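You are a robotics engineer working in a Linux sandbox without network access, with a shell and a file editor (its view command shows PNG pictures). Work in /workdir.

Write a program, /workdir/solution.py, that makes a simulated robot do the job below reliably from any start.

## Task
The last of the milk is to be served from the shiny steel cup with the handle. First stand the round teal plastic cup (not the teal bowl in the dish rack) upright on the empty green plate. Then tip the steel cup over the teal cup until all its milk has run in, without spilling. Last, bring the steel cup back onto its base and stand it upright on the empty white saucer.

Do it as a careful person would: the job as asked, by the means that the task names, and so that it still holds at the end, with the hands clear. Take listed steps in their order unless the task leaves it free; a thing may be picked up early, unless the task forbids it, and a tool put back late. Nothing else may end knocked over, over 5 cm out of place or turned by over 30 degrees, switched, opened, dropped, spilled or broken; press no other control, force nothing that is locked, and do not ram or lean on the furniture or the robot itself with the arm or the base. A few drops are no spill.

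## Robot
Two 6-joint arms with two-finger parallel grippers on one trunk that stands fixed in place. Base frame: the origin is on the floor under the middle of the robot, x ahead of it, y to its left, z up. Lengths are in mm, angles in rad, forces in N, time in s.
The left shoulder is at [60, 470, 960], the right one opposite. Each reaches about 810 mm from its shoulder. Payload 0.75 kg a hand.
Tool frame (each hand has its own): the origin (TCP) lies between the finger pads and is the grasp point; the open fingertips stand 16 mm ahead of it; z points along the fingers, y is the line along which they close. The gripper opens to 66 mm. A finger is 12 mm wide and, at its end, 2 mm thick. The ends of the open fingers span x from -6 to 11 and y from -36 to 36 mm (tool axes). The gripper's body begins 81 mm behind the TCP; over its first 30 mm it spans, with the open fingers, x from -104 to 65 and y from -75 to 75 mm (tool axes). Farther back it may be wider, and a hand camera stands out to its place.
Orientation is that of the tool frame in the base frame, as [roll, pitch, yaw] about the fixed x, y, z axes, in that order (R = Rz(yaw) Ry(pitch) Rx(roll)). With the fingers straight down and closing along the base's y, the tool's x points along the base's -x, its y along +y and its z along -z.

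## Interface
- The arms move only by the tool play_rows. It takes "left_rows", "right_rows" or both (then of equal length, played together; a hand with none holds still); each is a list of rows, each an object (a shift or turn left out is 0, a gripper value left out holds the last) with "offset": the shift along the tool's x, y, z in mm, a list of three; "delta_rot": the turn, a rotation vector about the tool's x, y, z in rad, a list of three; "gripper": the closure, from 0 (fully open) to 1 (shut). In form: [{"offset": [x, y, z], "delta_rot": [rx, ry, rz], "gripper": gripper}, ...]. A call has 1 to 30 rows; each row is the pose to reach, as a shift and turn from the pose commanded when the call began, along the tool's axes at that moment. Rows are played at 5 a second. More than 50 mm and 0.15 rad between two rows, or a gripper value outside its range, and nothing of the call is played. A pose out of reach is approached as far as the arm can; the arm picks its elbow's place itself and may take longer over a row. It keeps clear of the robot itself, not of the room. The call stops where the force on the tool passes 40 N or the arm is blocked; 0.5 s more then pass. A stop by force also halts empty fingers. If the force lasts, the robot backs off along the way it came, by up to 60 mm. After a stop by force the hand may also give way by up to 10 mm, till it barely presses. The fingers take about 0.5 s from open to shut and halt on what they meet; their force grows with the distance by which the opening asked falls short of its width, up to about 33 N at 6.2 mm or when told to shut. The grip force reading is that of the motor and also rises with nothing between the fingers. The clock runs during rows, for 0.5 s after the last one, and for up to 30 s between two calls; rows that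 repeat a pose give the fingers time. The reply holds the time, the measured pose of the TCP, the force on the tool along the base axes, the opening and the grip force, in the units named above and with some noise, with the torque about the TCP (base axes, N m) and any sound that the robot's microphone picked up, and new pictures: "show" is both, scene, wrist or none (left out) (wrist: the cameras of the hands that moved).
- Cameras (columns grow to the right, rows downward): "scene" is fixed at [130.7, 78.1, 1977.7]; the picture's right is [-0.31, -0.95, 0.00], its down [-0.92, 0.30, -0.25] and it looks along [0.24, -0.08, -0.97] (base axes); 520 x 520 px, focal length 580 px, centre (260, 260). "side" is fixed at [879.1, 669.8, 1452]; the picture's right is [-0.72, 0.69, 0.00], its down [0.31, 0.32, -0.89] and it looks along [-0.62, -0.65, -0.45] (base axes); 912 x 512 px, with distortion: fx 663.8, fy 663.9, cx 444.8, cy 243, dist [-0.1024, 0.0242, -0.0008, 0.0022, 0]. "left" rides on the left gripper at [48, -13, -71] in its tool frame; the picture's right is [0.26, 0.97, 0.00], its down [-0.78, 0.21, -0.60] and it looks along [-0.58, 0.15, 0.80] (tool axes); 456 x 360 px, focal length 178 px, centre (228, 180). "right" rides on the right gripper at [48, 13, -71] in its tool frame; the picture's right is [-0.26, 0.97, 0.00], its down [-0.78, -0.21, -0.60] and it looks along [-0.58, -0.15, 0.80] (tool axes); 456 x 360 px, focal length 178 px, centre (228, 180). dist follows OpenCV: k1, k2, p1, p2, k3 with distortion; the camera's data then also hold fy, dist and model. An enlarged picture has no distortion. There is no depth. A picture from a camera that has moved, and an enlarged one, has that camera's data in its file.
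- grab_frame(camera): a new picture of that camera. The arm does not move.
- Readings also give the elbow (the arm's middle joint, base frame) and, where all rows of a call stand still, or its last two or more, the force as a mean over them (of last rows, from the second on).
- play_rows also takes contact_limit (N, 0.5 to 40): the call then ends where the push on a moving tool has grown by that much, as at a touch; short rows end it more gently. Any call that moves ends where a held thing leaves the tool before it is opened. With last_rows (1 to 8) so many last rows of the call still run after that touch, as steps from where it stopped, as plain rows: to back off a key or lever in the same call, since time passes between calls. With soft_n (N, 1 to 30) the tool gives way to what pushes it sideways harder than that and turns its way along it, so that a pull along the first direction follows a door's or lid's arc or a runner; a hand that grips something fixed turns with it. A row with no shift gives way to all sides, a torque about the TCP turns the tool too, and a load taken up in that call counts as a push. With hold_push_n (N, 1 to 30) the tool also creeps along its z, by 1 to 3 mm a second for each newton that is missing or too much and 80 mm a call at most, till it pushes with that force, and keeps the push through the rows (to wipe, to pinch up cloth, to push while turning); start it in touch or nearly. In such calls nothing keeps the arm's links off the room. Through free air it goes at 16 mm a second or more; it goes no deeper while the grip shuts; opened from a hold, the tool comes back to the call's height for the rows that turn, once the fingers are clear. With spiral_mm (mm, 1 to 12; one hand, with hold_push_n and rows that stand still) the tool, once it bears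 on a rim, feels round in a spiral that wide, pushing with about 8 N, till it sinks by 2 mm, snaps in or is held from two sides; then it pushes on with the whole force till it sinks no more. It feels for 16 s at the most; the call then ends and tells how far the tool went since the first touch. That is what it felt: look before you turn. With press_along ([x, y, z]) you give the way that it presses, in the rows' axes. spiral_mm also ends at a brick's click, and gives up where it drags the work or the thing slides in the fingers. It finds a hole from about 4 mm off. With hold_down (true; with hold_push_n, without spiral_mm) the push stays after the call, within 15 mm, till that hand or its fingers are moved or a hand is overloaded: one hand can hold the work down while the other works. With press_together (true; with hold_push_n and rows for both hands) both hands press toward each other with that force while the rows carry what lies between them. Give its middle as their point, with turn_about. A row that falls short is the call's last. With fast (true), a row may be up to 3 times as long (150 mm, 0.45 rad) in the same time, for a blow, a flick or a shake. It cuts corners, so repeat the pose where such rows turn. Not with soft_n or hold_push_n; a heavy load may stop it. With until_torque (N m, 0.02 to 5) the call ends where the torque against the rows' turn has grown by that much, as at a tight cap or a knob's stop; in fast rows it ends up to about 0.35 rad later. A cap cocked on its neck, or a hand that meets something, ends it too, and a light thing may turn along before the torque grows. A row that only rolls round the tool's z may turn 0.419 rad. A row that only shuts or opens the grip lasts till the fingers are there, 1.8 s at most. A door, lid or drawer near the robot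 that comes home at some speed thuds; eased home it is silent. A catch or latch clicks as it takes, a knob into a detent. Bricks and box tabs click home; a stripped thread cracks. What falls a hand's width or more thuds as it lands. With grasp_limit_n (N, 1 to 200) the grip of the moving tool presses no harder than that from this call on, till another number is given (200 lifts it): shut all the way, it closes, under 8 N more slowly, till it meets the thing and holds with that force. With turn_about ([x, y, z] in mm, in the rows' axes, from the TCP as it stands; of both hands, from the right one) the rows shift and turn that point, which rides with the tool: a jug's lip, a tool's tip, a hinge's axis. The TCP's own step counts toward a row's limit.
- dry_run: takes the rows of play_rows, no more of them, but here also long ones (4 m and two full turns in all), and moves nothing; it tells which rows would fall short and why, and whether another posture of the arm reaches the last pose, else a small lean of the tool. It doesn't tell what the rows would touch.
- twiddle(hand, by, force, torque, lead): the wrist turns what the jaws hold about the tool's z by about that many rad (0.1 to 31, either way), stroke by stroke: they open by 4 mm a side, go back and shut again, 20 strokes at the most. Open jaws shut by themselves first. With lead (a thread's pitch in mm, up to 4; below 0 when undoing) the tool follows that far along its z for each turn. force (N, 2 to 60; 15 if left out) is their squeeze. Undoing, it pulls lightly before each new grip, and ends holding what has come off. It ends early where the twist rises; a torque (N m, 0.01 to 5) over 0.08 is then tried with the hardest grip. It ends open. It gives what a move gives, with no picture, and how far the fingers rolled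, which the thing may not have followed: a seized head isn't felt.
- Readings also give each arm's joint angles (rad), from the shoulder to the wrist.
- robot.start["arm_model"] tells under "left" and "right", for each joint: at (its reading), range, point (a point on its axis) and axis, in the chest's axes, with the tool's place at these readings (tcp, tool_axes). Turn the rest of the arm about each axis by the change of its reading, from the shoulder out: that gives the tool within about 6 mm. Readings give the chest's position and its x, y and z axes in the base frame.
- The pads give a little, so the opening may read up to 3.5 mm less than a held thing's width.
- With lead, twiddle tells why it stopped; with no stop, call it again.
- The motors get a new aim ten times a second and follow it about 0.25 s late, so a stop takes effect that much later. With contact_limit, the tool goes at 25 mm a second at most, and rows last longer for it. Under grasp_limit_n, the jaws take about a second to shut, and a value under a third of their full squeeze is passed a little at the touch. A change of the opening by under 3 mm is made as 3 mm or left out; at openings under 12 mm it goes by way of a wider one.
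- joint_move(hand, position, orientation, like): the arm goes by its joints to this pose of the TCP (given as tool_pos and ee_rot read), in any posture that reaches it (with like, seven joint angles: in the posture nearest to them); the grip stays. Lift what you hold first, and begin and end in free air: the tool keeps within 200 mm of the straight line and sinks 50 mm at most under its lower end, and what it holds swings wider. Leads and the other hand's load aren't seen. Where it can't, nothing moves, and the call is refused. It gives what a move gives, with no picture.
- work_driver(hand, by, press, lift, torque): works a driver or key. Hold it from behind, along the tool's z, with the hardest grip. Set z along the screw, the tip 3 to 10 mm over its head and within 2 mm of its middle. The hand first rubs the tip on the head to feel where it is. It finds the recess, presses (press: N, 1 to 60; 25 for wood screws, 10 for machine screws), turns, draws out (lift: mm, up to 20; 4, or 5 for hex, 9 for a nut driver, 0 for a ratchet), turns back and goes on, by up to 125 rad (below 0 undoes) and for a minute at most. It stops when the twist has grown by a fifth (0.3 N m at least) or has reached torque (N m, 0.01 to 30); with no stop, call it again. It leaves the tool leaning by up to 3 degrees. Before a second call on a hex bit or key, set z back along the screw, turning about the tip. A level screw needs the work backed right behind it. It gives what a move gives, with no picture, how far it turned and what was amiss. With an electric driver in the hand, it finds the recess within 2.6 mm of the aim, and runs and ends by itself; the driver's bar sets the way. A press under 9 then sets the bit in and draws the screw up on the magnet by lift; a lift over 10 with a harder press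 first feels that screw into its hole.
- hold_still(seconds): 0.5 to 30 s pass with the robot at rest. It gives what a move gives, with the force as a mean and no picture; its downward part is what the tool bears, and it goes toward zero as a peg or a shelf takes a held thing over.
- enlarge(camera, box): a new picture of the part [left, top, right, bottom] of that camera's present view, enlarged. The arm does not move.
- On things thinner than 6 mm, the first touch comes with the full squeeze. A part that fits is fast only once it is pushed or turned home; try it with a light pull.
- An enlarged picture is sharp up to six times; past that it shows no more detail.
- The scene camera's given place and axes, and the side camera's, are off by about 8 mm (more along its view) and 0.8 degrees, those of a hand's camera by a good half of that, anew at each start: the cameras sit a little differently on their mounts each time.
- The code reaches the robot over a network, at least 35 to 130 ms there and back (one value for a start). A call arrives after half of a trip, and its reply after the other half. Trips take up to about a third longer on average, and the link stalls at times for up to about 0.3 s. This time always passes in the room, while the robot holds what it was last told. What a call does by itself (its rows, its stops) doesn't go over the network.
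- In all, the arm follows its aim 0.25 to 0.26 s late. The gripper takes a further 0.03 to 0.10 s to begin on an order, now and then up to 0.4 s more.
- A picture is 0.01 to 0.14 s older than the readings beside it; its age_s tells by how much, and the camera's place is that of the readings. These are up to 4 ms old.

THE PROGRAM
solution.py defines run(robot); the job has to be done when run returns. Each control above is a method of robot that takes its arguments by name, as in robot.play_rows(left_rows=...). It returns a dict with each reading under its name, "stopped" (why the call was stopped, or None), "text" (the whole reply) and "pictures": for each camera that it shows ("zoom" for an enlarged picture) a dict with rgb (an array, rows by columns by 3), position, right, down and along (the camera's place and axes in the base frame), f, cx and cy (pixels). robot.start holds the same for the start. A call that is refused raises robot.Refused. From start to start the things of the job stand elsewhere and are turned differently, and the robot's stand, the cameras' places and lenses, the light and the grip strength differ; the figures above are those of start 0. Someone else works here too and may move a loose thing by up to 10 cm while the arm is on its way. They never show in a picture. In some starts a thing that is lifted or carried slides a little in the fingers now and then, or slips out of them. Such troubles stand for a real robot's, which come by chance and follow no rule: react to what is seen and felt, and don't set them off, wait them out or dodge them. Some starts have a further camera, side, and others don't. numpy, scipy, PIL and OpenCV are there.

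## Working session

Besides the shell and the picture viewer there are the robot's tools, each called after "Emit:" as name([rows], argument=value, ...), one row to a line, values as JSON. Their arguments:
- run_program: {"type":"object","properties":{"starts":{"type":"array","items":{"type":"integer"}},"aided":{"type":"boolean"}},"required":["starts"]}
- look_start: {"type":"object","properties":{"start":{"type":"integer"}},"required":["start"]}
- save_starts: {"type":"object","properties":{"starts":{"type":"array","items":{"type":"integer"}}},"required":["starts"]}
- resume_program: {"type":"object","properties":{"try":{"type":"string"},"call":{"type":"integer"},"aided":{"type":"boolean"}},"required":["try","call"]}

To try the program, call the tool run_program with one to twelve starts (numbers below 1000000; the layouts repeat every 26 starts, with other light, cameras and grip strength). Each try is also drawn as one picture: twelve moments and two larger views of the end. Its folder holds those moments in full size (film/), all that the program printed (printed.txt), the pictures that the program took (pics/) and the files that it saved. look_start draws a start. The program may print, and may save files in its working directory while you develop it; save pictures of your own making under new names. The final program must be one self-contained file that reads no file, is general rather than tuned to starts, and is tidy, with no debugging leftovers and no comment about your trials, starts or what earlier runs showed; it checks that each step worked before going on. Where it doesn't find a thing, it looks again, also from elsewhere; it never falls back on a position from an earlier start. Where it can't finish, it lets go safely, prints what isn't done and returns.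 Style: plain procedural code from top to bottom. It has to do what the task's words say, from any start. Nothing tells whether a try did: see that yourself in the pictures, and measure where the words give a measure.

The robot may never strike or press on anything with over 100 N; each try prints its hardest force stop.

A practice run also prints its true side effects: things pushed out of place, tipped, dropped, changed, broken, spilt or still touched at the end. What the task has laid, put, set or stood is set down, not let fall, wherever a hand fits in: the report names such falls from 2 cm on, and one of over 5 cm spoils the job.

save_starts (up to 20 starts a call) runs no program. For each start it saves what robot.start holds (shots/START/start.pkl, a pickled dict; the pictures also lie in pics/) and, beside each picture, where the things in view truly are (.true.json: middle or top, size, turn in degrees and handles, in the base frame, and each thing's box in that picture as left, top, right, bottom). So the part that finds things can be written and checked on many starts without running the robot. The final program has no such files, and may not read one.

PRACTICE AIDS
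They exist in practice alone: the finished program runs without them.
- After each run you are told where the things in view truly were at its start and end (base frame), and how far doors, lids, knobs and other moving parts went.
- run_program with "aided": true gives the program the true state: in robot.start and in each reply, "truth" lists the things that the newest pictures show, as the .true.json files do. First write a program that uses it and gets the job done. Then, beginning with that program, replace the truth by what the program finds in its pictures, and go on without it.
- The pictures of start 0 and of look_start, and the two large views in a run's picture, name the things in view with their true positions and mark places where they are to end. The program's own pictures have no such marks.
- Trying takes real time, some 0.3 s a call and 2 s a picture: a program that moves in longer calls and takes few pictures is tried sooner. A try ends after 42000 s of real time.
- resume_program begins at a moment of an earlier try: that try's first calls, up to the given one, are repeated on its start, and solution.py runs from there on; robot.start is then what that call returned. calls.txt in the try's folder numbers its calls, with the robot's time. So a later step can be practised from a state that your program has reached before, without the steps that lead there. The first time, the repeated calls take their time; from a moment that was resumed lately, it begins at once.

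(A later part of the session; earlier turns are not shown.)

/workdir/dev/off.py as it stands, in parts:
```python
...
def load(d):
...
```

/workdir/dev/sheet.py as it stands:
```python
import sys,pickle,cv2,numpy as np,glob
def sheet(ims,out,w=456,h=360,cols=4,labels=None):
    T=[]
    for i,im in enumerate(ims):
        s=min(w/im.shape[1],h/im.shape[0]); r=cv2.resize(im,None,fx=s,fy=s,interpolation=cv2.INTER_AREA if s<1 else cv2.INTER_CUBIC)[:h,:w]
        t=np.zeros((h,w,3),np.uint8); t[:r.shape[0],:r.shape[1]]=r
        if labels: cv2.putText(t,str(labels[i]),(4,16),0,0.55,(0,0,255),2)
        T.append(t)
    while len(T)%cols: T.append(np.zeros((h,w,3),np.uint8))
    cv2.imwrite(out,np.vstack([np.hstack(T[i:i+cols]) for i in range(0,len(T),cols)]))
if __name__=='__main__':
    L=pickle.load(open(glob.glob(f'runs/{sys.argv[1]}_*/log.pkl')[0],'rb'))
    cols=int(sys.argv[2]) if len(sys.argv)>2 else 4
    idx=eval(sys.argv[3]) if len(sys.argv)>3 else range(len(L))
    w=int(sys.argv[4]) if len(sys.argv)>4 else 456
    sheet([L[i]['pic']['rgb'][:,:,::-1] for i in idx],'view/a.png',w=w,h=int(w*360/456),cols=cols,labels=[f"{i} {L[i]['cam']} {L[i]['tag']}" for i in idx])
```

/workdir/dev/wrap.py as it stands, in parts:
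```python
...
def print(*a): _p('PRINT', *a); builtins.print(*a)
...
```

```bash
cd /workdir; export OMP_NUM_THREADS=1 PYTHONPATH=$PYTHONPATH:dev; cat dev/brief.sh; cat dev/wrap.py | head -120; ls runs/059_start155 runs/059_start155/film; cat runs/059_start155/printed.txt | tail -20
```

```text
#!/bin/bash
# brief.sh RUNPREFIX : one block per start with takes, troubles and the end
cd /workdir
for d in runs/$1*; do
  echo "== $(basename $d): $(tail -1 $d/out.txt | cut -c1-30)"
  grep "take \|PRINT\|!!\|~~\|Traceback" $d/out.txt | sed 's/; the commanded.*//; s/  */ /g; s/PRINT Trying again, because/>>/; s/PRINT Done.*/DONE/; s/ q=\[.*//; s/^\[ *\([0-9]*\)\.[0-9] c\([0-9]*\)\]/c\2/; s/(the readings.*//; s/take //; s/ side=/ /' | cut -c1-110 | tr '\n' '|' | cut -c1-${2:-900}; echo
done

# ======================= dev wrapper =======================
import builtins, pickle, sys, time, traceback
_OUT = open('out.txt', 'w', buffering=1); _LOG = []; _T = {'truth': None, 'clock': 0, 'calls': 0, 'pics': 0}
_TN = {'cup': 'plastic cup', 'plate': 'bread plate', 'saucer': 'saucer', 'pot': 'milk pot'}
np.set_printoptions(precision=1, suppress=True, linewidth=200)
def _p(*a): builtins.print(f"[{_T['clock']:6.1f} c{_T['calls']}]", *a, file=_OUT)
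def print(*a): _p('PRINT', *a); builtins.print(*a)
def _true(kind):
    for t in _T['truth'] or []:
        if t['name'] == _TN[kind]: return t
def _ts(kind):
    t = _true(kind)
    if not t: return ''
    c = np.array(t['centre']); a = np.radians(t['yaw'] + (180 if kind == 'pot' else 0))
    if kind == 'pot' and t['tilt'] < 20: c = c - 18 * compass(a)
    return f"true {c[:2]} foot {t['foot_top_z'][0]} yaw {(np.degrees(a) + 180) % 360 - 180:.0f} tilt {t['tilt']}"
def _ps(T): return 'None' if T is None else f"{T[:3, 3]} yaw {np.degrees(yaw(T)):.0f} lean {np.degrees(lean(T))[:2]}"
class _Robot:
    def __init__(s, r): s.r = r; s.start = r.start; s.Refused = r.Refused
    def __getattr__(s, name):
        def call(**k):
            _T['calls'] += 1
            r = getattr(s.r, name)(**k)
            _T['clock'] = r.get('clock', _T['clock'])
            if r.get('truth') is not None and r.get('pictures'):
                tr = r['truth']; _T['truth'] = tr['things'] if isinstance(tr, dict) else tr
            if name in ('play_rows', 'hold_still'):
                h = 'left' if 'left_rows' in k else 'right'
                extra = [l for l in r['text'].split('\n') if any(w in l.lower() for w in ('sound', 'heard', 'short', 'stopp', 'slip', 'left the'))]
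                if r['stopped'] or extra: _p('   !!', r['stopped'], extra)
                if state['held'] and r[state['held']['hand'] + '_grasp_force'] < (7 if state['held']['kind'] == 'cup' else 15): _p('   ~~ weak grip', r[state['held']['hand'] + '_grasp_force'], r[state['held']['hand'] + '_opening'])
                if name == 'play_rows' and k[h + '_rows'][0].get('gripper') == 1: _p('   shut', r[h + '_opening'])
                if _VERBOSE and name == 'play_rows':
                    _p('    ', h, len(k[h + '_rows']), np.array(r[h + '_tool_pos']), 'F', np.array(r[h + '_ft_force']), 'o', r[h + '_opening'], 'q', np.degrees(np.array(r[h + '_joint angles']))[[0, 1, 3, 4, 5, 6]])
            return r
        return call
_fit = fit
def fit(kind, guess, picture, *a):
    t = time.process_time(); score, T = _fit(kind, guess, picture, *a)
    stack = [f.name for f in traceback.extract_stack()[-7:-1] if not f.name.startswith('_') and f.name not in ('sight', 'call', 'run')]
    pic = {k: v for k, v in picture.items() if isinstance(k, str)}; pic['mask'] = pic['mask'].astype(np.uint8)
    _LOG.append(dict(pic=pic, cam=_T['cam'], kind=kind, guess=guess, args=a, T=T, score=score, tag=stack[-1], truth=_T['truth'], clock=_T['clock'], read={k: v for k, v in state['reading'].items() if k not in ('pictures', 'text', 'arm_model', 'truth')}))
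    _p(f"  #{len(_LOG) - 1} {stack[-1]} {_T['cam']} {kind} {score:.2f} {_ps(T)} moved {T[:3, 3] - guess[:3, 3]} {_ts(kind)}")
    return score, T
_snap = snap
def snap(camera, *a):
    _T['cam'] = camera; _T['pics'] += 1
    return _snap(camera, *a)
def _trace(name, show=lambda *a: '', after=lambda r, *a: None):
    f = globals()[name]
    def _g(*a, **k):
        try: _p(name, show(*a))
        except Exception as e: _p(name, 'LOGERR', repr(e))
        r = f(*a, **k)
        try: s = after(r, *a)
        except Exception as e: s = 'LOGERR ' + repr(e)
        if s: _p('  ->', s)
        return r
    globals()[name] = _g
def _peek(tag):
    if not _PEEK: return
    cam = 'side' if 'side' in _T['cams'] else 'scene'
    p = _T['cams'][cam]; p = dict(p, f=p.get('f', p.get('fx')))
    c = held_pose()[:3, 3] + 30 * held_pose()[:3, 2] if state['held'] else tool_pose(_T['hand'])[:3, 3]
    uv = project(p, c); r = 130 * pixels_per_mm(p, c); H, W = p['rgb'].shape[:2]
    box = [int(np.clip(uv[0] - r, 0, W - 30)), int(np.clip(uv[1] - r, 0, H - 30)), int(np.clip(uv[0] + r, 30, W)), int(np.clip(uv[1] + r, 30, H))]
    pic = state['robot'].enlarge(camera=cam, box=box)['pictures']['zoom']
    _LOG.append(dict(pic=pic, cam=cam, kind=None, tag=tag, truth=_T['truth'], clock=_T['clock']))
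    _p(f"  #{len(_LOG) - 1} peek {tag}", _ts(state['held']['kind']) if state['held'] else '', '| held', _ps(held_pose()) if state['held'] else '')
def _own(h):
    if not _PEEK: return
    pic = state['robot'].enlarge(camera=h, box=[114, 70, 342, 250])['pictures']['zoom']
    _LOG.append(dict(pic=pic, cam=h, kind=None, tag='own %.1f' % opening_of(h), truth=_T['truth'], clock=_T['clock']))
_trace('calibrate', lambda h: h, lambda r, h: str(state['lens'][h]['position']))
_trace('take', lambda h, g: (_T.update(hand=h), f"{h} {g['kind']} side={g.get('side')} q={np.degrees(inverse(h, world[g['kind']] @ g['grasp']))}")[1],
       lambda r, h, g: (_peek('taken'), _own(h), f"opening {opening_of(h)} level {state['held']['level']:.1f} grasp off {(inv(g['grasp']) @ state['held']['grasp'])[:3, 3]}")[2])
_trace('carry', _ps, lambda r, g: (_peek('carried'), f"{_ps(held_pose())} opening {opening_of(state['held']['hand'])}")[1])
_trace('slide', _ps, lambda r, g: (_peek('slid'), f"{_ps(held_pose())} opening {opening_of(state['held']['hand'])}")[1])
_trace('put_down', _ps, lambda r, s: _peek('put'))
_trace('let_go', lambda: (_peek('letgo'), _ps(held_pose()))[1])
_trace('guide', lambda *a: '', lambda r, *a: f"place {r} held {_ps(held_pose())}")
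_trace('post_watch', lambda *a: '', lambda r, *a: (lambda h: f"{h} {tool_pose(h)[:3, 3]} q={np.degrees(inverse(h, tool_pose(h)))}")(OTHER[state['held']['hand']]))
_trace('tip', lambda c, h, a, b, n: f'to {b}')
for _n in ('pour', 'clear_hands', 'overlook'): _trace(_n)
_trace('stand_on', lambda d: d)
def _dump():
    for e in _LOG:
        p = e['pic'] = dict(e['pic'])
        p['rgb'] = cv2.imencode('.jpg', p['rgb'], [cv2.IMWRITE_JPEG_QUALITY, 96, cv2.IMWRITE_JPEG_SAMPLING_FACTOR, cv2.IMWRITE_JPEG_SAMPLING_FACTOR_444])[1]
        if 'mask' in p: p['mask'] = cv2.imencode('.png', p['mask'].astype(np.uint8))[1]
    pickle.dump(_LOG, open('log.pkl', 'wb'))
_run = run
def run(robot):
    _T['cams'] = robot.start['pictures']
    try: _run(_Robot(robot))
    except Exception: _p(traceback.format_exc()); builtins.print('CRASH', traceback.format_exc()[-400:])
    finally:
        _p('end; pictures', _T['pics']); _dump()
runs/059_start155:
calls.txt
film
film.png
log.pkl
out.txt
pics
printed.txt
solution.py

runs/059_start155/film:
00_0s.png
01_20s.png
02_36s.png
03_60s.png
04_86s.png
05_108s.png
06_154s.png
07_195s.png
08_249s.png
09_307s.png
10_381s.png
11_451s.png
Trying again, because the teal cup is not where it was
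Trying again, because the right arm does not reach the white saucer
Done: the milk is in the teal cup on the green plate, and the steel cup stands on the saucer.
```

View /workdir/runs/059_start155/film.png

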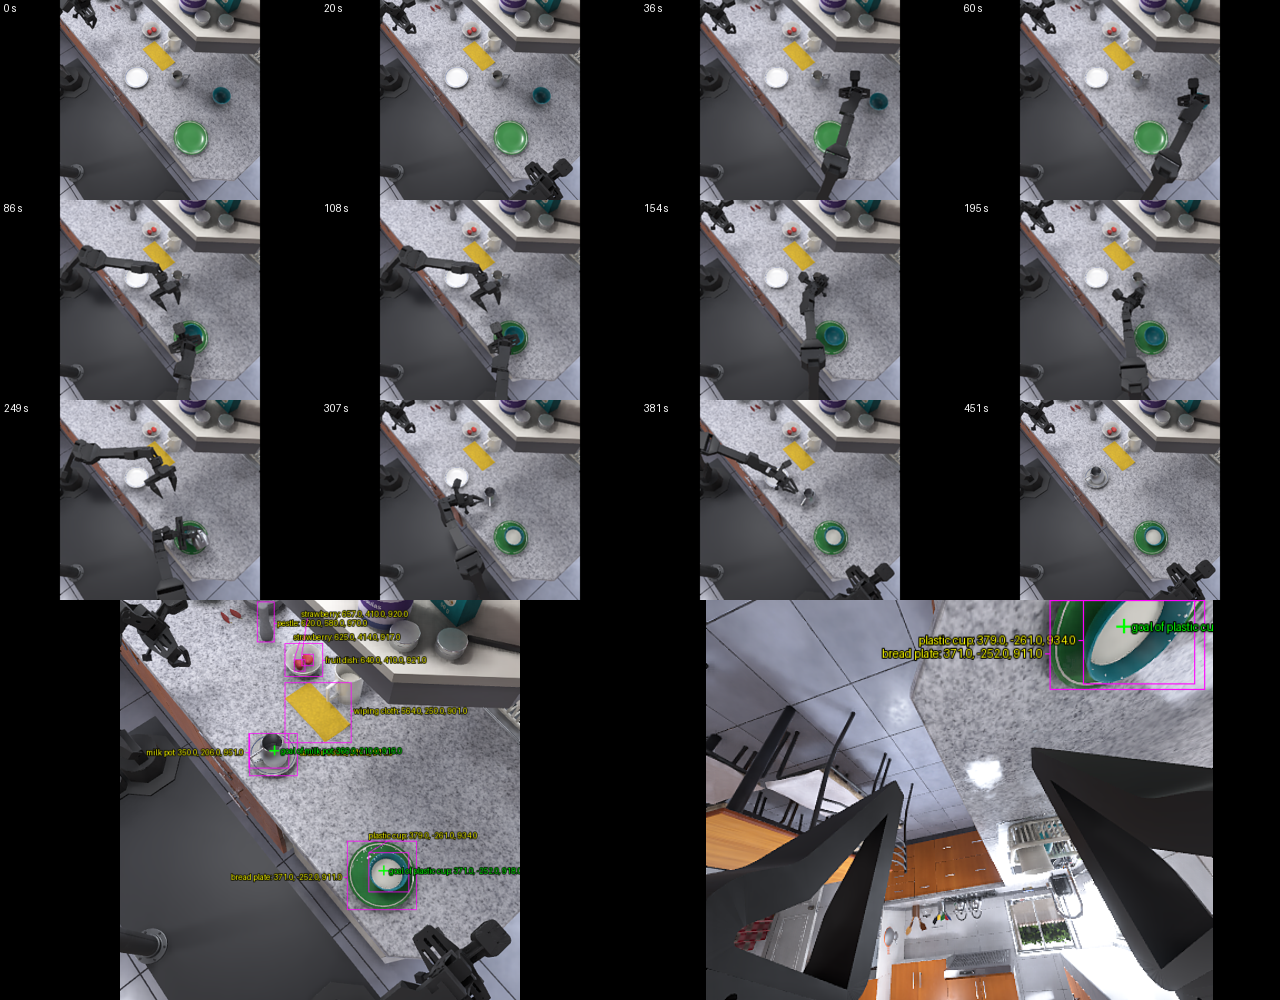

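```bash
cd /workdir; export OMP_NUM_THREADS=1 PYTHONPATH=$PYTHONPATH:dev; dev/brief.sh 059 700; cat dev/show.py | head -40; cat dev/pours.py | head -40
```

```text
== 059_start142: [ 289.6 c204] end; pictures 62
c20 right cup 0|c66 left pot 0|c99 left pot 1|c204 DONE|

== 059_start152: [ 340.8 c241] end; pictures 75
c26 right cup 0|c35 >> the teal cup is not where it was|c47 right cup 0|c92 left pot 1|c143 left pot -1|c241 DONE|

== 059_start155: [ 448.2 c318] end; pictures 89
c21 right cup 0|c28 >> the teal cup is not where it was|c37 right cup 0|c54 ~~ weak grip 1.0 7.6|c95 right pot -1|c130 right pot -1|c188 >> the right arm does not reach the white saucer|c221 left pot -1|c260 left pot -1|c318 DONE|

== 059_start158: [ 288.7 c204] end; pictures 65
c20 right cup 0|c75 left pot 0|c106 right pot -1|c204 DONE|

== 059_start161: [ 278.6 c211] end; pictures 64
c20 right cup 0|c67 left pot -1|c108 left pot -1|c211 DONE|

== 059_start164: [ 347.4 c245] end; pictures 74
c20 right cup 0|c27 >> the teal cup is not where it was|c36 right cup 0|c80 right pot 0|c113 right pot 1|c154 right pot 1|c245 DONE|

== 059_start170: [ 233.0 c165] end; pictures 50
c20 right cup 0|c67 left pot 1|c157 >> the steel cup is not seen upright in the middle of the white saucer|c165 DONE|

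== 059_start172: [ 279.0 c200] end; pictures 60
c21 right cup 0|c69 right pot 0|c104 right pot -1|c200 DONE|

== 059_start173: [ 248.2 c170] end; pictures 52
c20 right cup 0|c67 right pot 1|c170 DONE|

== 059_start174: [ 238.1 c172] end; pictures 57
c27 right cup 0|c73 left pot -1|c172 DONE|

== 059_start177: [ 404.5 c295] end; pictures 81
c20 right cup 0|c27 >> the teal cup is not where it was|c34 right cup 0|c80 right pot 0|c113 right pot 0|c142 right pot -1|c198 >> the right arm does not reach the white saucer|c233 right pot -1|c295 DONE|

== 059_start179: [ 263.5 c183] end; pictures 57
c20 right cup 0|c27 >> the teal cup does not stand as it did|c33 right cup 0|c82 left pot -1|c183 DONE|

import sys,glob
from off import *
from sheet import sheet
L=load(sys.argv[1])
idx=eval(sys.argv[2]) if len(sys.argv)>2 else range(len(L))
cols=int(sys.argv[3]) if len(sys.argv)>3 else 5
w=int(sys.argv[4]) if len(sys.argv)>4 else 330
plain=len(sys.argv)>5
ims=[];lab=[]
for i in idx:
    if i>=len(L): break
    e=L[i]
    if e['kind'] and not plain: ims.append(overlay(e['pic'],e['kind'],e['T'],guess=e['guess'])); lab.append(f"{i} {e['tag']} {e['cam'][0]} {e['kind']} {e['score']:.2f}")
    else: ims.append(e['pic']['rgb'][:,:,::-1]); lab.append(f"{i} {e['tag']}")
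sheet(ims,'view/a.png',w=w,h=int(w*360/456),cols=cols,labels=lab)
import sys,glob
from off import *
from sheet import sheet
ims=[];lab=[]
for d in sys.argv[1:]:
    d=glob.glob(f'runs/{d}')[0]
    L=load(d[5:])
    idx=[i for i,e in enumerate(L) if e['kind']=='cup' and e['tag']=='still_there'][-8:]
    last=[i for i,e in enumerate(L) if e['kind']=='plate' and e['cam']=='scene'][-1]
    for i in idx[2:6]+[last]:
        t=[t for t in L[i]['truth'] or [] if t['name']=='milk pot']
        ims.append(L[i]['pic']['rgb'][:,:,::-1]); lab.append(f"{d[5:]} {i} {t[0]['tilt'] if t else ''}")
sheet(ims,'view/a.png',w=380,h=330,cols=5,labels=lab)
```

```bash
cd /workdir; export OMP_NUM_THREADS=1 PYTHONPATH=$PYTHONPATH:dev; sed -n '/c14[0-9]\]/,/c165\]/p' runs/059_start170/out.txt | cut -c1-170 | tail -32; sed -n '/ c4[5-9]\]/,/c72\]/p' runs/059_start155/out.txt | cut -c1-150 | head -40
```

```text
[ 209.2 c146]   #49 peek letgo  | held [357.2 318.  915.2] yaw 139 lean [-0.4 -2.5]
[ 209.2 c146] let_go [357.2 318.  915.2] yaw 139 lean [-0.4 -2.5]
[ 218.2 c153]    shut 0.0
[ 221.9 c156]   #50 peek put  | held 
[ 221.9 c157]   #51 stand_on right pot 0.75 [345.3 331.7 902.7] yaw 141 lean [-2.  -0.1] moved [  3.   18.2 -11.3] 
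[ 221.9 c157] PRINT Trying again, because the steel cup is not seen upright in the middle of the white saucer
[ 221.9 c157] clear_hands 
[ 233.0 c161]   #52 find scene plate 0.99 [353.5 -10.9 896.8] yaw 0 lean [-0.3  0. ] moved [-0.2  0.8 -3.2] 
[ 233.0 c162]   #53 find scene saucer 0.88 [345.2 320.7 895.8] yaw -0 lean [-1.1  0.1] moved [ 0.7  1.5 -4.2] 
[ 233.0 c163]   #54 find scene cup 0.73 [354.6 -11.7 928. ] yaw 74 lean [-0.2  0.1] moved [ 0.7 -2.3 18. ] 
[ 233.0 c164]   #55 find scene pot 0.74 [345.  318.4 893.1] yaw 143 lean [-0.7  0.3] moved [-12.2   0.4 -16.9] 
[ 233.0 c165] PRINT Done: the milk is in the teal cup on the green plate, and the steel cup stands on the saucer.
[  66.2 c47]    shut 5.9
[  66.2 c48]   #18 peek taken  | held [ 701.2 -274.6  895.7] yaw -7 lean [ 0. -0.]
[  66.2 c49]   -> opening 5.9 level -4.3 grasp off [ 1.2 -0.2  1.8]
[  66.2 c49] stand_on plate
[  66.2 c49] carry [ 368.2 -258.2  947.7] yaw 10 lean [0. 0.]
[  74.8 c54]    ~~ weak grip 1.0 7.6
[  81.1 c57]   #20 peek carried  | held [ 366.5 -258.5  948.6] yaw 10 lean [-0.1 -0.5]
[  81.1 c57]   -> [ 366.5 -258.5  948.6] yaw 10 lean [-0.1 -0.5] opening 5.0
[  81.1 c57] post_watch 
[  86.1 c58]   -> left [ 366.6  -92.9 1064.2] q=[-51.7  37.   46.7 -37.1  63.2  52.6]
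[  86.1 c58] guide 
[  86.1 c59]   #21 guide left cup 0.88 [ 367.3 -247.7  942.4] yaw -44 lean [ 6.1 -0.2] moved [ 1.9 11.5 -9.8] 
[  86.1 c60]   #22 guide left plate 0.97 [ 373.5 -251.   892.6] yaw -0 lean [ 1.3 -1.3] moved [ 5.3  7.2 -7.4] 
[  86.1 c60]   -> place [ 369.3 -259.4  895.5] held [ 364.2 -255.1  945.2] yaw 10 lean [4.8 1.1]
[  90.4 c62] guide 
[  90.4 c63]   #23 guide left cup 0.80 [ 373.8 -256.4  914.6] yaw 7 lean [ 4.7 -2.2] moved [ 0.1 -4.7 -2.5] 
[  90.4 c64]   #24 still_there left plate 0.97 [ 373.7 -251.9  893.1] yaw -0 lean [ 1.3 -1.3] moved [ 0.2 -0.9  0.5] 
[  90.4 c64]   -> place [ 370.  -252.7  897. ] held [ 370.7 -256.9  919.5] yaw 10 lean [ 3.4 -1. ]
[  93.3 c66] guide 
[  93.3 c67]   #25 guide left cup 0.83 [ 372.8 -237.6  922.6] yaw -57 lean [ 2.9 -0.5] moved [-0.8 12.7  4.5] 
[  93.3 c68]   #26 still_there left plate 0.97 [ 373.6 -251.9  893.2] yaw -0 lean [ 1.3 -1.2] moved [ 0.1 -0.9  0.6] 
[  93.3 c68]   -> place [ 369.7 -262.3  892.4] held [ 369.8 -250.   921.1] yaw 10 lean [1.6 0.7]
[  95.5 c69] guide 
[  95.5 c70]   #27 guide left cup 0.80 [ 375.1 -263.4  910.7] yaw 7 lean [-0.7 -1.7] moved [  1.  -12.3  -5.2] 
[  95.5 c71]   #28 still_there left plate 0.97 [ 373.7 -251.9  892.8] yaw -0 lean [ 1.3 -1.3] moved [ 0.1 -0.9  0.2] 
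[  95.5 c71]   -> place [ 369.6 -252.7  898. ] held [ 371.5 -263.5  917. ] yaw 10 lean [-1.9 -0.4]
[  97.8 c72] guide 
```

```bash
cd /workdir; cat dev/p2.py
```

```text
# ---------------------------------------------------------------- pictures

def project(picture, points):
    d = points - picture["position"]
    depth = np.maximum(d @ picture["along"], 1.0)
    return np.stack([picture["cx"] + picture["f"] * (d @ picture["right"]) / depth,
                     picture["cy"] + picture["f"] * (d @ picture["down"]) / depth], -1)


def pixels_per_mm(picture, point):
    return picture["f"] / max((point - picture["position"]) @ picture["along"], 1.0)


def moved_camera(picture, T):
    axes = {name: T[:3, :3] @ picture[name] for name in ("right", "down", "along")}
    return dict(picture, position=at(T, np.asarray(picture["position"])), **axes)


def lens(camera):
    """The camera's data as it stands now."""
    return state["lens"][camera] if camera == "scene" else moved_camera(state["lens"][camera], tool_pose(camera))


def middle(kind, T):
    return at(T, SHAPES[kind]["outline"][-1][1] / 2 * UP)


def blot(picture, points):
    hull = cv2.convexHull(np.clip(project(picture, points), -9999, 9999).astype(np.int32))
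    cv2.fillConvexPoly(picture["mask"], hull, 0)
    cv2.polylines(picture["mask"], [hull], True, 0, int(picture["f"] / 45) % 30 + 1)


def snap(camera, around, radius=None):
    """A picture, enlarged to that radius round a point if one is given. Its mask is 0 where the robot is in the way."""
    view = lens(camera)
    if radius is None:
        picture = state["robot"].grab_frame(camera=camera)["pictures"][camera]
    else:
        size = np.array(view["rgb"].shape[1::-1])
        ball = np.vstack([circle(np.cos(a), np.sin(a), n=8) for a in (-1.2, -0.6, 0, 0.6, 1.2)])
        uv = project(view, around + radius * ball)
        low, high = np.clip(uv.min(0), 0, size).astype(int), np.clip(uv.max(0), 0, size).astype(int)
        if np.min(high - low) < 20:
            return None
        picture = state["robot"].enlarge(camera=camera, box=low.tolist() + high.tolist())["pictures"]["zoom"]
    picture = dict(picture, position=view["position"], mask=np.ones(picture["rgb"].shape[:2], np.float32))
    for hand in SIDE:
        if hand == camera:
            for s in (-1, 1):
                blot(picture, at(tool_pose(hand), (FINGER + opening_of(hand) / 2 * Y) * [1, s, 1]))
            continue
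        for point, r in zip(*balls(hand, tool_pose(hand), opening_of(hand))):
            if 60 < (point - view["position"]) @ view["along"] < (around - view["position"]) @ view["along"] + 20:
                centre = np.clip(project(picture, point), -9999, 9999).astype(int).tolist()
                size = (r + 18 * (camera == "scene")) * pixels_per_mm(picture, point)
                cv2.circle(picture["mask"], centre, int(size), 0, -1)
    return picture


def sample(image, uv):
    grid = uv.reshape(-1, uv.shape[-2], 2).astype(np.float32)
    values = cv2.remap(image, grid[..., 0], grid[..., 1], cv2.INTER_LINEAR, borderMode=cv2.BORDER_CONSTANT)
    return values.reshape(uv.shape[:-1] + image.shape[2:])


def visible(picture, uv):
    inside = np.all((uv > 3) & (uv < np.array(picture["mask"].shape[::-1]) - 4), axis=-1)
    return inside & (sample(picture["mask"], uv) > 0.5)


def tint(kind, picture, blur):
    if (kind, blur) not in picture:
        mix = np.log(picture["rgb"].astype(np.float32) + 20) @ np.float32(SHAPES[kind]["paint"])
        picture[kind, blur] = cv2.GaussianBlur(mix, (0, 0), blur)
    return picture[kind, blur]


def slopes(kind, picture, scale):
    """The directions in which the picture's tint rises, as vectors of length 1 where an edge is clear."""
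    blur = max(0.7, 2 ** (round(2 * np.log2(0.8 * scale)) / 2))
    if (kind, blur, "slopes") not in picture:
        image = tint(kind, picture, blur)
        g = np.dstack([cv2.Sobel(image, cv2.CV_32F, 1, 0), cv2.Sobel(image, cv2.CV_32F, 0, 1)]) * np.float32(blur / 8)
        g /= np.sqrt((g * g).sum(2, keepdims=True) + np.float32(0.012 ** 2))
        picture[kind, blur, "slopes"] = g * picture["mask"][..., None]
    return picture[kind, blur, "slopes"]


# ---------------------------------------------------------------- fitting a thing's edges to a picture

def pieces(line_3d, line_2d, n, sign):
    s = np.r_[0, np.cumsum(np.linalg.norm(np.diff(line_2d, axis=0), axis=1))]
    points = np.stack([np.interp(np.linspace(0, s[-1], n + 1), s, line_3d[:, i]) for i in range(3)], 1)
    return np.column_stack([points[:-1], points[1:], np.full(n, sign)])


def body_edges(kind, T, picture):
    """A thing's outline and rings as the camera sees them: rows of start, end (in its own axes) and sign."""
    shape, body = SHAPES[kind], skin(kind)
    uv = project(picture, at(T, body))
    order = cv2.convexHull(uv.astype(np.float32), returnPoints=False).ravel()
    order = np.r_[order, order[0]]
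    edges = [pieces(body[order], uv[order], 120, shape["sign"])]
    for radius, height, sign in shape["rings"]:
        steep = unit(at(inv(T), picture["position"]) - height * UP)[2]
        if steep > 0.1:
            ring = circle(radius, height, shape["oval"])[np.r_[0, 71:-1:-1]]
            edges.append(pieces(ring, project(picture, at(T, ring)), min(int(110 * steep), 60), sign))
    return np.vstack(edges)


def handle_edges(T, picture):
    eye, edges = at(inv(T), picture["position"]), []
    radii, heights = np.array(SHAPES["pot"]["outline"]).T
    for a, b in zip(HANDLE[:-1], HANDLE[1:]):
        side = HANDLE_RADIUS * unit(np.cross(b - a, a - eye))
        n = int(np.linalg.norm(np.cross(b - a, unit(a - eye))) / 3) + 1
        for s in (side, -side):
            points = a + s + np.linspace(0.1, 0.9, n + 1)[:, None] * (b - a)
            ray = points[:-1, None] + np.arange(3, 140, 4)[:, None] * unit(eye - a)
            inside = np.hypot(ray[..., 0], ray[..., 1]) < np.interp(ray[..., 2], heights, radii, left=0, right=0)
            edges.append(np.column_stack([points[:-1], points[1:], np.zeros(n)])[~inside.any(1)])
    return np.vstack(edges)


def all_edges(kind, T, picture, handle):
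    edges = body_edges(kind, T, picture)
    return np.vstack([edges, handle_edges(T, picture)]) if kind == "pot" and handle else edges


def laid_out(edges, T, picture):
    """The edges' middles in the room, and their runs and outward normals in the picture."""
    a, b = at(T, edges[:, :3]), at(T, edges[:, 3:6])
    run = project(picture, b) - project(picture, a)
    return (a + b) / 2, run, run[:, ::-1] * [1, -1] / np.maximum(np.linalg.norm(run, axis=1), 1e-6)[:, None]


def agreement(kind, edges, T, picture, shifts=np.zeros((1, 3))):
    """For each shift of the thing and each edge, how well the picture has an edge there: -1 to 1."""
    points, _, normal = laid_out(edges, T, picture)
    g = sample(slopes(kind, picture, pixels_per_mm(picture, T[:3, 3])), project(picture, shifts[:, None] + points))
    inward = -g[..., 0] * normal[:, 0] - g[..., 1] * normal[:, 1]
    across = g[..., 0] * normal[:, 1] - g[..., 1] * normal[:, 0]
    return np.where(edges[:, 6] == 0, inward ** 2 - across ** 2, edges[:, 6] * inward * np.abs(inward))


def quality(kind, T, picture, handle):
    edges = all_edges(kind, T, picture, handle)
    seen = visible(picture, project(picture, laid_out(edges, T, picture)[0]))
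    return agreement(kind, edges, T, picture).sum() / max(seen.sum(), 0.55 * len(edges))


def coloured(kind, T, picture):
    """Whether the picture has the thing's colour just inside its outline."""
    uv = project(picture, at(T, body_edges(kind, T, picture)[:120, :3]))
    uv = uv.mean(0) + SHAPES[kind]["inset"] * (uv - uv.mean(0))
    r, g, b = sample(picture["rgb"], uv)[visible(picture, uv)].T + 10.0
    grey = np.maximum(np.maximum(r, g), b) < 1.4 * np.minimum(np.minimum(r, g), b)
    right = {"cup": (g > 1.35 * r) & (b > 1.35 * r) & (b > 0.85 * g), "plate": (g > 1.15 * r) & (g > 1.15 * b),
             "saucer": grey & (g > 125), "pot": grey}[kind]
    return np.sum(~right) <= 0.45 * len(right)


def likely(kind, T, picture, shifts, count, handle):
    """The few shifts of a pose that fit the picture best, as (score, pose)."""
    score = agreement(kind, all_edges(kind, T, picture, handle)[::2], T, picture, shifts).mean(1)
    found = []
    for _ in range(count):
        i = np.argmax(score)
        found.append((score[i], shift(shifts[i]) @ T))
        score[np.linalg.norm(shifts - shifts[i], axis=1) < 9] = -1
    return found


def edge_offsets(kind, picture, uv, run, normal, sign, reach):
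    """How far along its normal the picture's edge lies from each piece, and how strong it is."""
    s = np.arange(-np.ceil(reach) - 1, np.ceil(reach) + 1.1, 0.5)
    across = uv[:, None] + s[:, None] * normal[:, None]
    profile = sum(sample(tint(kind, picture, 0.7), across + k * run[:, None]) for k in (-0.33, 0, 0.33)) / 3
    usable = visible(picture, across[:, [0, -1]]).all(1)[:, None]
    fall = cv2.blur((profile[:, :-2] - profile[:, 2:]) * usable, (1, 5)) * usable
    g = np.where(sign[:, None] == 0, np.abs(fall), np.maximum(fall * sign[:, None], 0))
    peak = g[:, 1:-1] * ((g[:, 1:-1] >= g[:, :-2]) & (g[:, 1:-1] > g[:, 2:]))
    i, k = np.arange(len(uv)), np.argmax(peak * np.exp(-(s[2:-2] / reach) ** 2), 1)
    left, centre, right = g[i, k], g[i, k + 1], g[i, k + 2]
    return s[k + 2] + 0.25 * np.clip((right - left) / np.maximum(2 * centre - left - right, 1e-6), -1, 1), peak[i, k]


def refine(kind, start, picture, handle, depth, tilt, spin):
    """Draws a pose onto the picture's edges; depth (mm), tilt and spin (rad) say how far it may be off in these."""
    pivot = middle(kind, start)
    scale, ray = pixels_per_mm(picture, pivot), unit(pivot - picture["position"])
    prior = np.zeros((6, 6))
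    prior[:3, :3] = np.eye(3) / 30 ** 2 + np.outer(ray, ray) / depth ** 2
    prior[3:, 3:] = start[:3, :3] @ np.diag(1 / np.array([tilt, tilt, spin]) ** 2) @ start[:3, :3].T
    x, T = np.zeros(6), start
    for reach in np.maximum(scale * np.array([4, 3, 2, 1.5, 1.2, 1.2]), 1.5):
        edges = all_edges(kind, T, picture, handle)
        points, run, normal = laid_out(edges, T, picture)
        uv = project(picture, points)
        offset, strength = edge_offsets(kind, picture, uv, run, normal, edges[:, 6], reach)
        nudges = [X, Y, UP] + [np.cross(axis, points - pivot - x[:3]) for axis in (X, Y, UP)]
        J = np.column_stack([((project(picture, points + 0.001 * d) - uv) * normal).sum(1) / 0.001 for d in nudges])
        dx = np.zeros(6)
        for _ in range(4):
            misfit = (offset - J @ dx) / (0.35 * reach)
            w = strength / (strength + 0.04) / (1 + misfit ** 2) ** 2 / max(scale, 1) ** 2
            dx = np.linalg.solve(J.T @ (w[:, None] * J) + prior, J.T @ (w * offset) - prior @ x)
        x += dx
        T = shift(x[:3]) @ turn_about(pivot, x[3:]) @ start
    return T


def with_handle(T, picture):
    """The pot's pose turned about its axis till the handle fits, or None if no handle stands out."""
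    angles, score = np.radians(np.arange(0, 360, 3.0)), []
    for angle in angles:
        turned = T @ turn(angle * UP)
        edges = handle_edges(turned, picture)
        score.append(agreement("pot", edges, turned, picture).sum() / np.sqrt(len(edges) + 20) if len(edges) else 0)
    best = np.argmax(score)
    rival = np.max(np.array(score)[np.cos(angles - angles[best]) < np.cos(0.5)])
    return T @ turn(angles[best] * UP) if score[best] > max(1.3, 1.2 * rival) else None


def shifts_round(point, picture, reach):
    """A grid of shifts, as fine across the view and along it as the picture can tell apart."""
    view = point - picture["position"]
    grid = np.arange(-reach, reach + 0.1, max(1.6, reach / 25, 1.1 / pixels_per_mm(picture, point)))
    deep = min(reach + 2, 30)
    n = min(round(deep / (0.025 * np.linalg.norm(view))), 5)
    depths = np.arange(-n, n + 1) * deep / max(n, 1)
    return np.stack(np.meshgrid(grid, grid, depths), -1).reshape(-1, 3) @ frame(point, view, picture["down"])[:3, :3].T


def best_near(kind, guess, picture, reach, handle, tilt, spin):
    """Tries shaken starts within reach of a guess, then close round the best so far. Straying counts against a pose."""
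    ray, spread = unit(middle(kind, guess) - picture["position"]), np.array([tilt, tilt, spin])
    best, chosen = -np.inf, guess
    for k, shake in enumerate(SHAKES):
        centre, span, count = (guess, reach, 3) if k < 3 else (chosen, min(reach, 5), 1)
        pivot = middle(kind, centre)
        centre = turn_about(pivot, centre[:3, :3] @ (shake * spread / 2)) @ centre
        for _, T in likely(kind, centre, picture, shifts_round(pivot, picture, span), count, handle):
            for _ in range(2):
                T = refine(kind, T, picture, handle, min(reach, 15), 0.7 * tilt, min(0.6 * spin, 0.2))
                stray = np.r_[rotation(inv(guess) @ T) / spread, (middle(kind, T) - middle(kind, guess)) @ ray / reach]
                score = quality(kind, T, picture, handle) - 0.015 * stray @ stray
                if score > best:
                    best, chosen = score, T
        if k == 2 and best < 0.15:
            break
    return chosen


def fit(kind, guess, picture, reach, turned, tilt):
    """The best pose within reach of a guess and its quality. turned: the guess's turn about its axis can be trusted."""
    T = best_near(kind, guess, picture, reach, turned, tilt, 2.0 if kind == "cup" and not turned else tilt / 2)
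    if kind == "pot" and not turned and quality(kind, T, picture, False) > 0.25:
        handled = with_handle(T, picture)
        if handled is None:
            return 0.0, T
        T = best_near(kind, handled, picture, 5, True, 0.03, 0.12)
    return quality(kind, T, picture, True) * (1 if coloured(kind, T, picture) else 0.7), T


def portrait(camera, kind, T, margin, behind):
    """An enlarged picture of a thing. behind: None, or the kind and pose of another thing that hides part of it."""
    picture = snap(camera, middle(kind, T), SHAPES[kind]["size"] + margin)
    if picture is not None and behind is not None:
        blot(picture, at(behind[1], skin(behind[0], 24)))
    return picture


def sight(camera, kind, guess, reach, turned=False, tilt=0.06, behind=None, strict=1.0):
    """The pose of a thing near a guess as this camera sees it, or None. After a miss, a hand's camera asks less."""
    if camera != "scene":
        strict = min(strict, max(1 - 0.06 * state["missed"].count(kind), 0.8))
    picture = portrait(camera, kind, guess, reach, behind)
    score, T = (0, None) if picture is None else fit(kind, guess, picture, reach, turned, tilt)
    return T if score > SHAPES[kind]["sure"] * strict else None


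def still_there(camera, kind, T, behind):
    picture = portrait(camera, kind, T, 6, behind)
    return picture is not None and fit(kind, T, picture, 4, True, 0.02)[0] > 0.5 * SHAPES[kind]["sure"]


def search(camera, kind, low, high):
    """Looks for an upright thing anywhere between two corners on the counter; its pose or None."""
    picture = snap(camera, np.r_[(low + high) / 2, COUNTER])
    tile, heights = (160, [0]) if camera == "scene" else (70, [-22, 0, 22])
    found = []
    for x in np.arange(low[0] + tile / 2, high[0] + tile / 2, tile):
        for y in np.arange(low[1] + tile / 2, high[1] + tile / 2, tile):
            T = upright([x, y, COUNTER])
            scale = pixels_per_mm(picture, T[:3, 3])
            if scale < 2 and visible(picture, project(picture, at(T, circle(0.6 * tile, 30, n=8)))).any():
                grid = np.arange(-tile / 2, tile / 2, max(2.0, 1.1 / scale))
                shifts = np.stack(np.meshgrid(grid, grid, heights), -1).reshape(-1, 3)
                found += likely(kind, T, picture, shifts, 3, False)
    tried = []
    for score, T in sorted(found, key=lambda f: -f[0])[:25]:
        if len(tried) < 4 and score > 0.12 and coloured(kind, T, picture) and all(apart(T, t) > 30 for t in tried):
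            tried.append(T)
            T = sight(camera, kind, T, 20, tilt=0.03 if camera == "scene" else 0.06)
            if T is not None:
                return T
    return None


def search_round(hand, kind, spot, reach):
    return search(hand, kind, np.maximum(spot - reach, WORK_AREA[0]), np.minimum(spot + reach, WORK_AREA[1]))


def calibrate(hand):
    """Finds where the hand's camera truly sits, from its fingertips, seen against two different backgrounds."""
    box = [95, 75, 361, 285]
    travel(hand, shift([380, SIDE[hand] * 350, 1110]) @ pointing(-0.4 * SIDE[hand], 1.45))
    first = state["robot"].enlarge(camera=hand, box=box)["pictures"]["zoom"]
    park(hand)
    view = moved_camera(state["robot"].enlarge(camera=hand, box=box)["pictures"]["zoom"], inv(tool_pose(hand)))
    bright = cv2.GaussianBlur(np.maximum(first["rgb"], view["rgb"]).max(2).astype(np.float32), (0, 0), 0.7)
    rows, columns = np.indices(bright.shape)
    A, b, half = np.zeros((3, 3)), np.zeros(3), opening_of(hand) / 2
    for s in (-1, 1):
        tip, beyond = project(view, np.array([[11, s * (half + 1), 16], [12, s * (half + 0.5), 16]]))
        near = np.hypot(columns - tip[0], rows - tip[1]) < 0.3 * view["f"]
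        dark, light = np.percentile(bright[near], [4, 70])
        blob = ((bright < dark + 0.35 * (light - dark)) & near).astype(np.uint8)
        blob = cv2.morphologyEx(blob, cv2.MORPH_OPEN, np.ones((3, 3)))
        count, labels, stats, _ = cv2.connectedComponentsWithStats(blob)
        if count < 2:
            return
        finger = np.argwhere(labels == 1 + np.argmax(stats[1:, 4]))[:, ::-1]
        out = finger @ unit(beyond - tip)
        u, v = (finger[out > out.max() - 1].mean(0) - [view["cx"], view["cy"]]) / view["f"]
        ray = unit(view["along"] + u * view["right"] + v * view["down"])
        across = np.eye(3) - np.outer(ray, ray)
        A, b = A + across, b + across @ [7.7, s * (half + 0.45), 16.2]
    position = np.linalg.solve(A, b)
    if np.linalg.norm(position - view["position"]) < 30:
        state["lens"][hand]["position"] = position


# ---------------------------------------------------------------- knowing where things are

def note(kind, T):
    """Remembers a thing as standing upright where it was seen, on the counter or in a dish."""
    dishes = [dish for dish in ("plate", "saucer") if kind in ("cup", "pot") and dish in world]
    height = COUNTER + WELL * any(apart(T, world[dish]) < 60 for dish in dishes)
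    world[kind] = upright([T[0, 3], T[1, 3], height], yaw(T))


def looking(hand, heading, pitch, point, distance):
    """The tool pose from which its camera sees a point at that distance, between the fingers."""
    ray = distance * unit(np.array([-0.21, 0.13 * SIDE[hand], 0.97]))
    return shift(point) @ pointing(heading, pitch) @ shift(-ray - state["lens"][hand]["position"])


def overlook(hands, point, distance):
    """Brings the camera of one of these hands steeply over a point, and tells which."""
    options = []
    for hand in hands:
        for pitch in np.arange(0.5, 1.25, 0.1):
            tool = looking(hand, bearing(point - SHOULDER[hand]), pitch, point, distance)
            far = np.linalg.norm(point - SHOULDER[hand]) / 500
            options.append((cost(hand, [tool], opening=66.0) - 2 * pitch + far, (hand, tool)))
    choice = cheapest(options)[1]
    if choice is None:
        raise Trouble("no hand's camera can be brought over the place")
    travel(*choice)
    return choice[0]


def align_scene(kind, T):
    """Shifts the scene camera till it sees a thing about where a hand's camera does, and returns that shift."""
    state["aligned"] = True
    hand = overlook(SIDE, middle(kind, T), 260)
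    seen = sight(hand, kind, upright(np.r_[T[:2, 3], COUNTER], yaw(T)), 45)
    park(hand)
    if seen is None or apart(seen, T) > 45 or not still_there("scene", kind, T, None):
        return np.eye(4)
    correction = shift((seen[:3, 3] - T[:3, 3]) * [0.75, 0.75, 0])
    state["lens"]["scene"] = moved_camera(lens("scene"), correction)
    return correction


def find(kind):
    """Looks for a thing where it last was, then all over the scene picture, then with the hands' cameras."""
    doubted = state["missed"].count(kind) % 3 == 2 and kind not in state["stood"]
    strict = 1.0 if kind == "pot" and not state["poured"] else 0.9
    T = sight("scene", kind, world[kind], 25, tilt=0.03, strict=strict) if kind in world and not doubted else None
    if T is None and not doubted:
        T = search("scene", kind, *WORK_AREA)
    if T is not None:
        ray = middle(kind, T) - lens("scene")["position"]
        T = shift(ray * (COUNTER + WELL / 2 - T[2, 3]) / ray[2]) @ T
        if not state["aligned"]:
            T = align_scene(kind, T) @ T
    spots = [world[kind][:2, 3]] if kind in world else []
    for spot in spots + [(600, 100), (600, -200), (380, 220), (380, -220), (700, 150), (700, -300)]:
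        if T is None:
            hand = overlook(SIDE, np.r_[spot, COUNTER + 30], 310)
            T = search_round(hand, kind, np.array(spot), 210)
            park(hand)
    if T is None:
        state["missed"].append(kind)
        raise Trouble(f"the {NAMES[kind]} is not to be seen standing on the counter")
    note(kind, T)


def stands_on(kind, dish):
    """Whether a thing is in its dish. Two cameras may differ a little, so one that saw both at once counts too."""
    leeway = LEEWAY[kind] + 12 * (kind in state["stood"])
    return kind in world and dish in world and apart(world[kind], world[dish]) < leeway


def milk_in_cup():
    """Whether the teal cup is white inside, as far as the scene camera sees into it."""
    picture = portrait("scene", "cup", world["cup"], 10, None)
    uv = project(picture, at(world["cup"], np.vstack([circle(r, 20) for r in (6, 12, 18)])))
    red, green, _ = sample(picture["rgb"], uv)[visible(picture, uv)].T
    return np.sum(red > 0.75 * green) >= len(red) / 3
```

```bash
cd /workdir; export OMP_NUM_THREADS=1 PYTHONPATH=$PYTHONPATH:dev; cat > dev/ends.py <<'E'
import sys, glob, cv2, numpy as np
from sheet import sheet
ims=[];lab=[]
for d in sorted(sum((glob.glob(f'runs/{p}_*') for p in sys.argv[1:]), [])):
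    f=sorted(glob.glob(d+'/film/*.png'))[-1]
    ims.append(cv2.imread(f)); lab.append(d[5:])
print(ims[0].shape)
sheet(ims,'view/a.png',w=400,h=400,cols=4,labels=lab)
E
python3 dev/ends.py 059
```

```text
(400, 640, 3)
```

View /workdir/view/a.png

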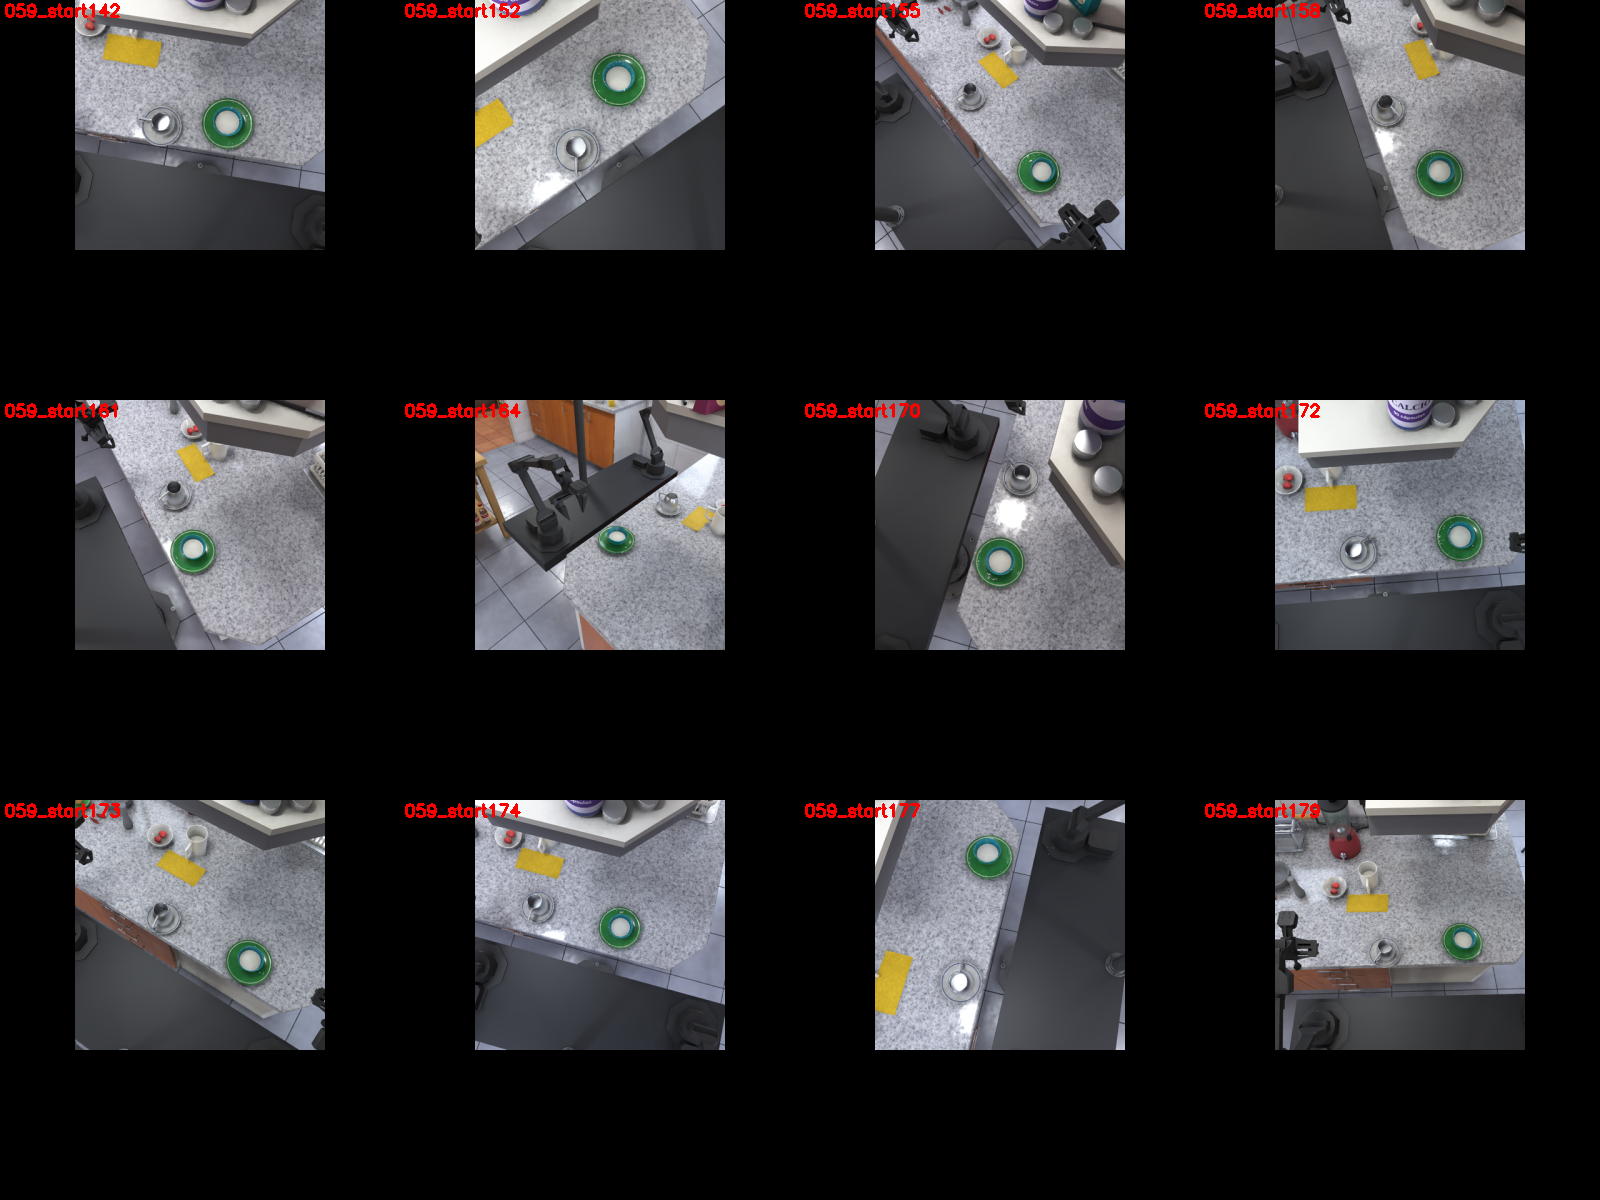

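```bash
cd /workdir; export OMP_NUM_THREADS=1 PYTHONPATH=$PYTHONPATH:dev; cat > dev/inside.py <<'E'
import sys,glob
from off import *
from sheet import sheet
ims=[];lab=[]
for d in sys.argv[1:]:
    L=load(d)
    pots=[i for i,e in enumerate(L) if e['kind']=='pot']
    first=[i for i in pots if L[i]['cam']=='scene'][0]
    last=[i for i in pots if L[i]['cam']=='scene'][-1]
    hand=[i for i in pots if L[i]['cam']!='scene'][-1]
    g=[i for i in pots if L[i]['tag']=='guide']
    up=max(g,key=lambda i:-L[i]['T'][2,2])
    for i in (first,up,hand,last):
        ims.append(L[i]['pic']['rgb'][:,:,::-1]); lab.append(f"{d[9:]} {i} {L[i]['tag']}")
sheet(ims,'view/a.png',w=360,h=300,cols=4,labels=lab)
E
python3 dev/inside.py 059_start142 059_start152 059_start172 059_start177
```

```text
(no output)
```

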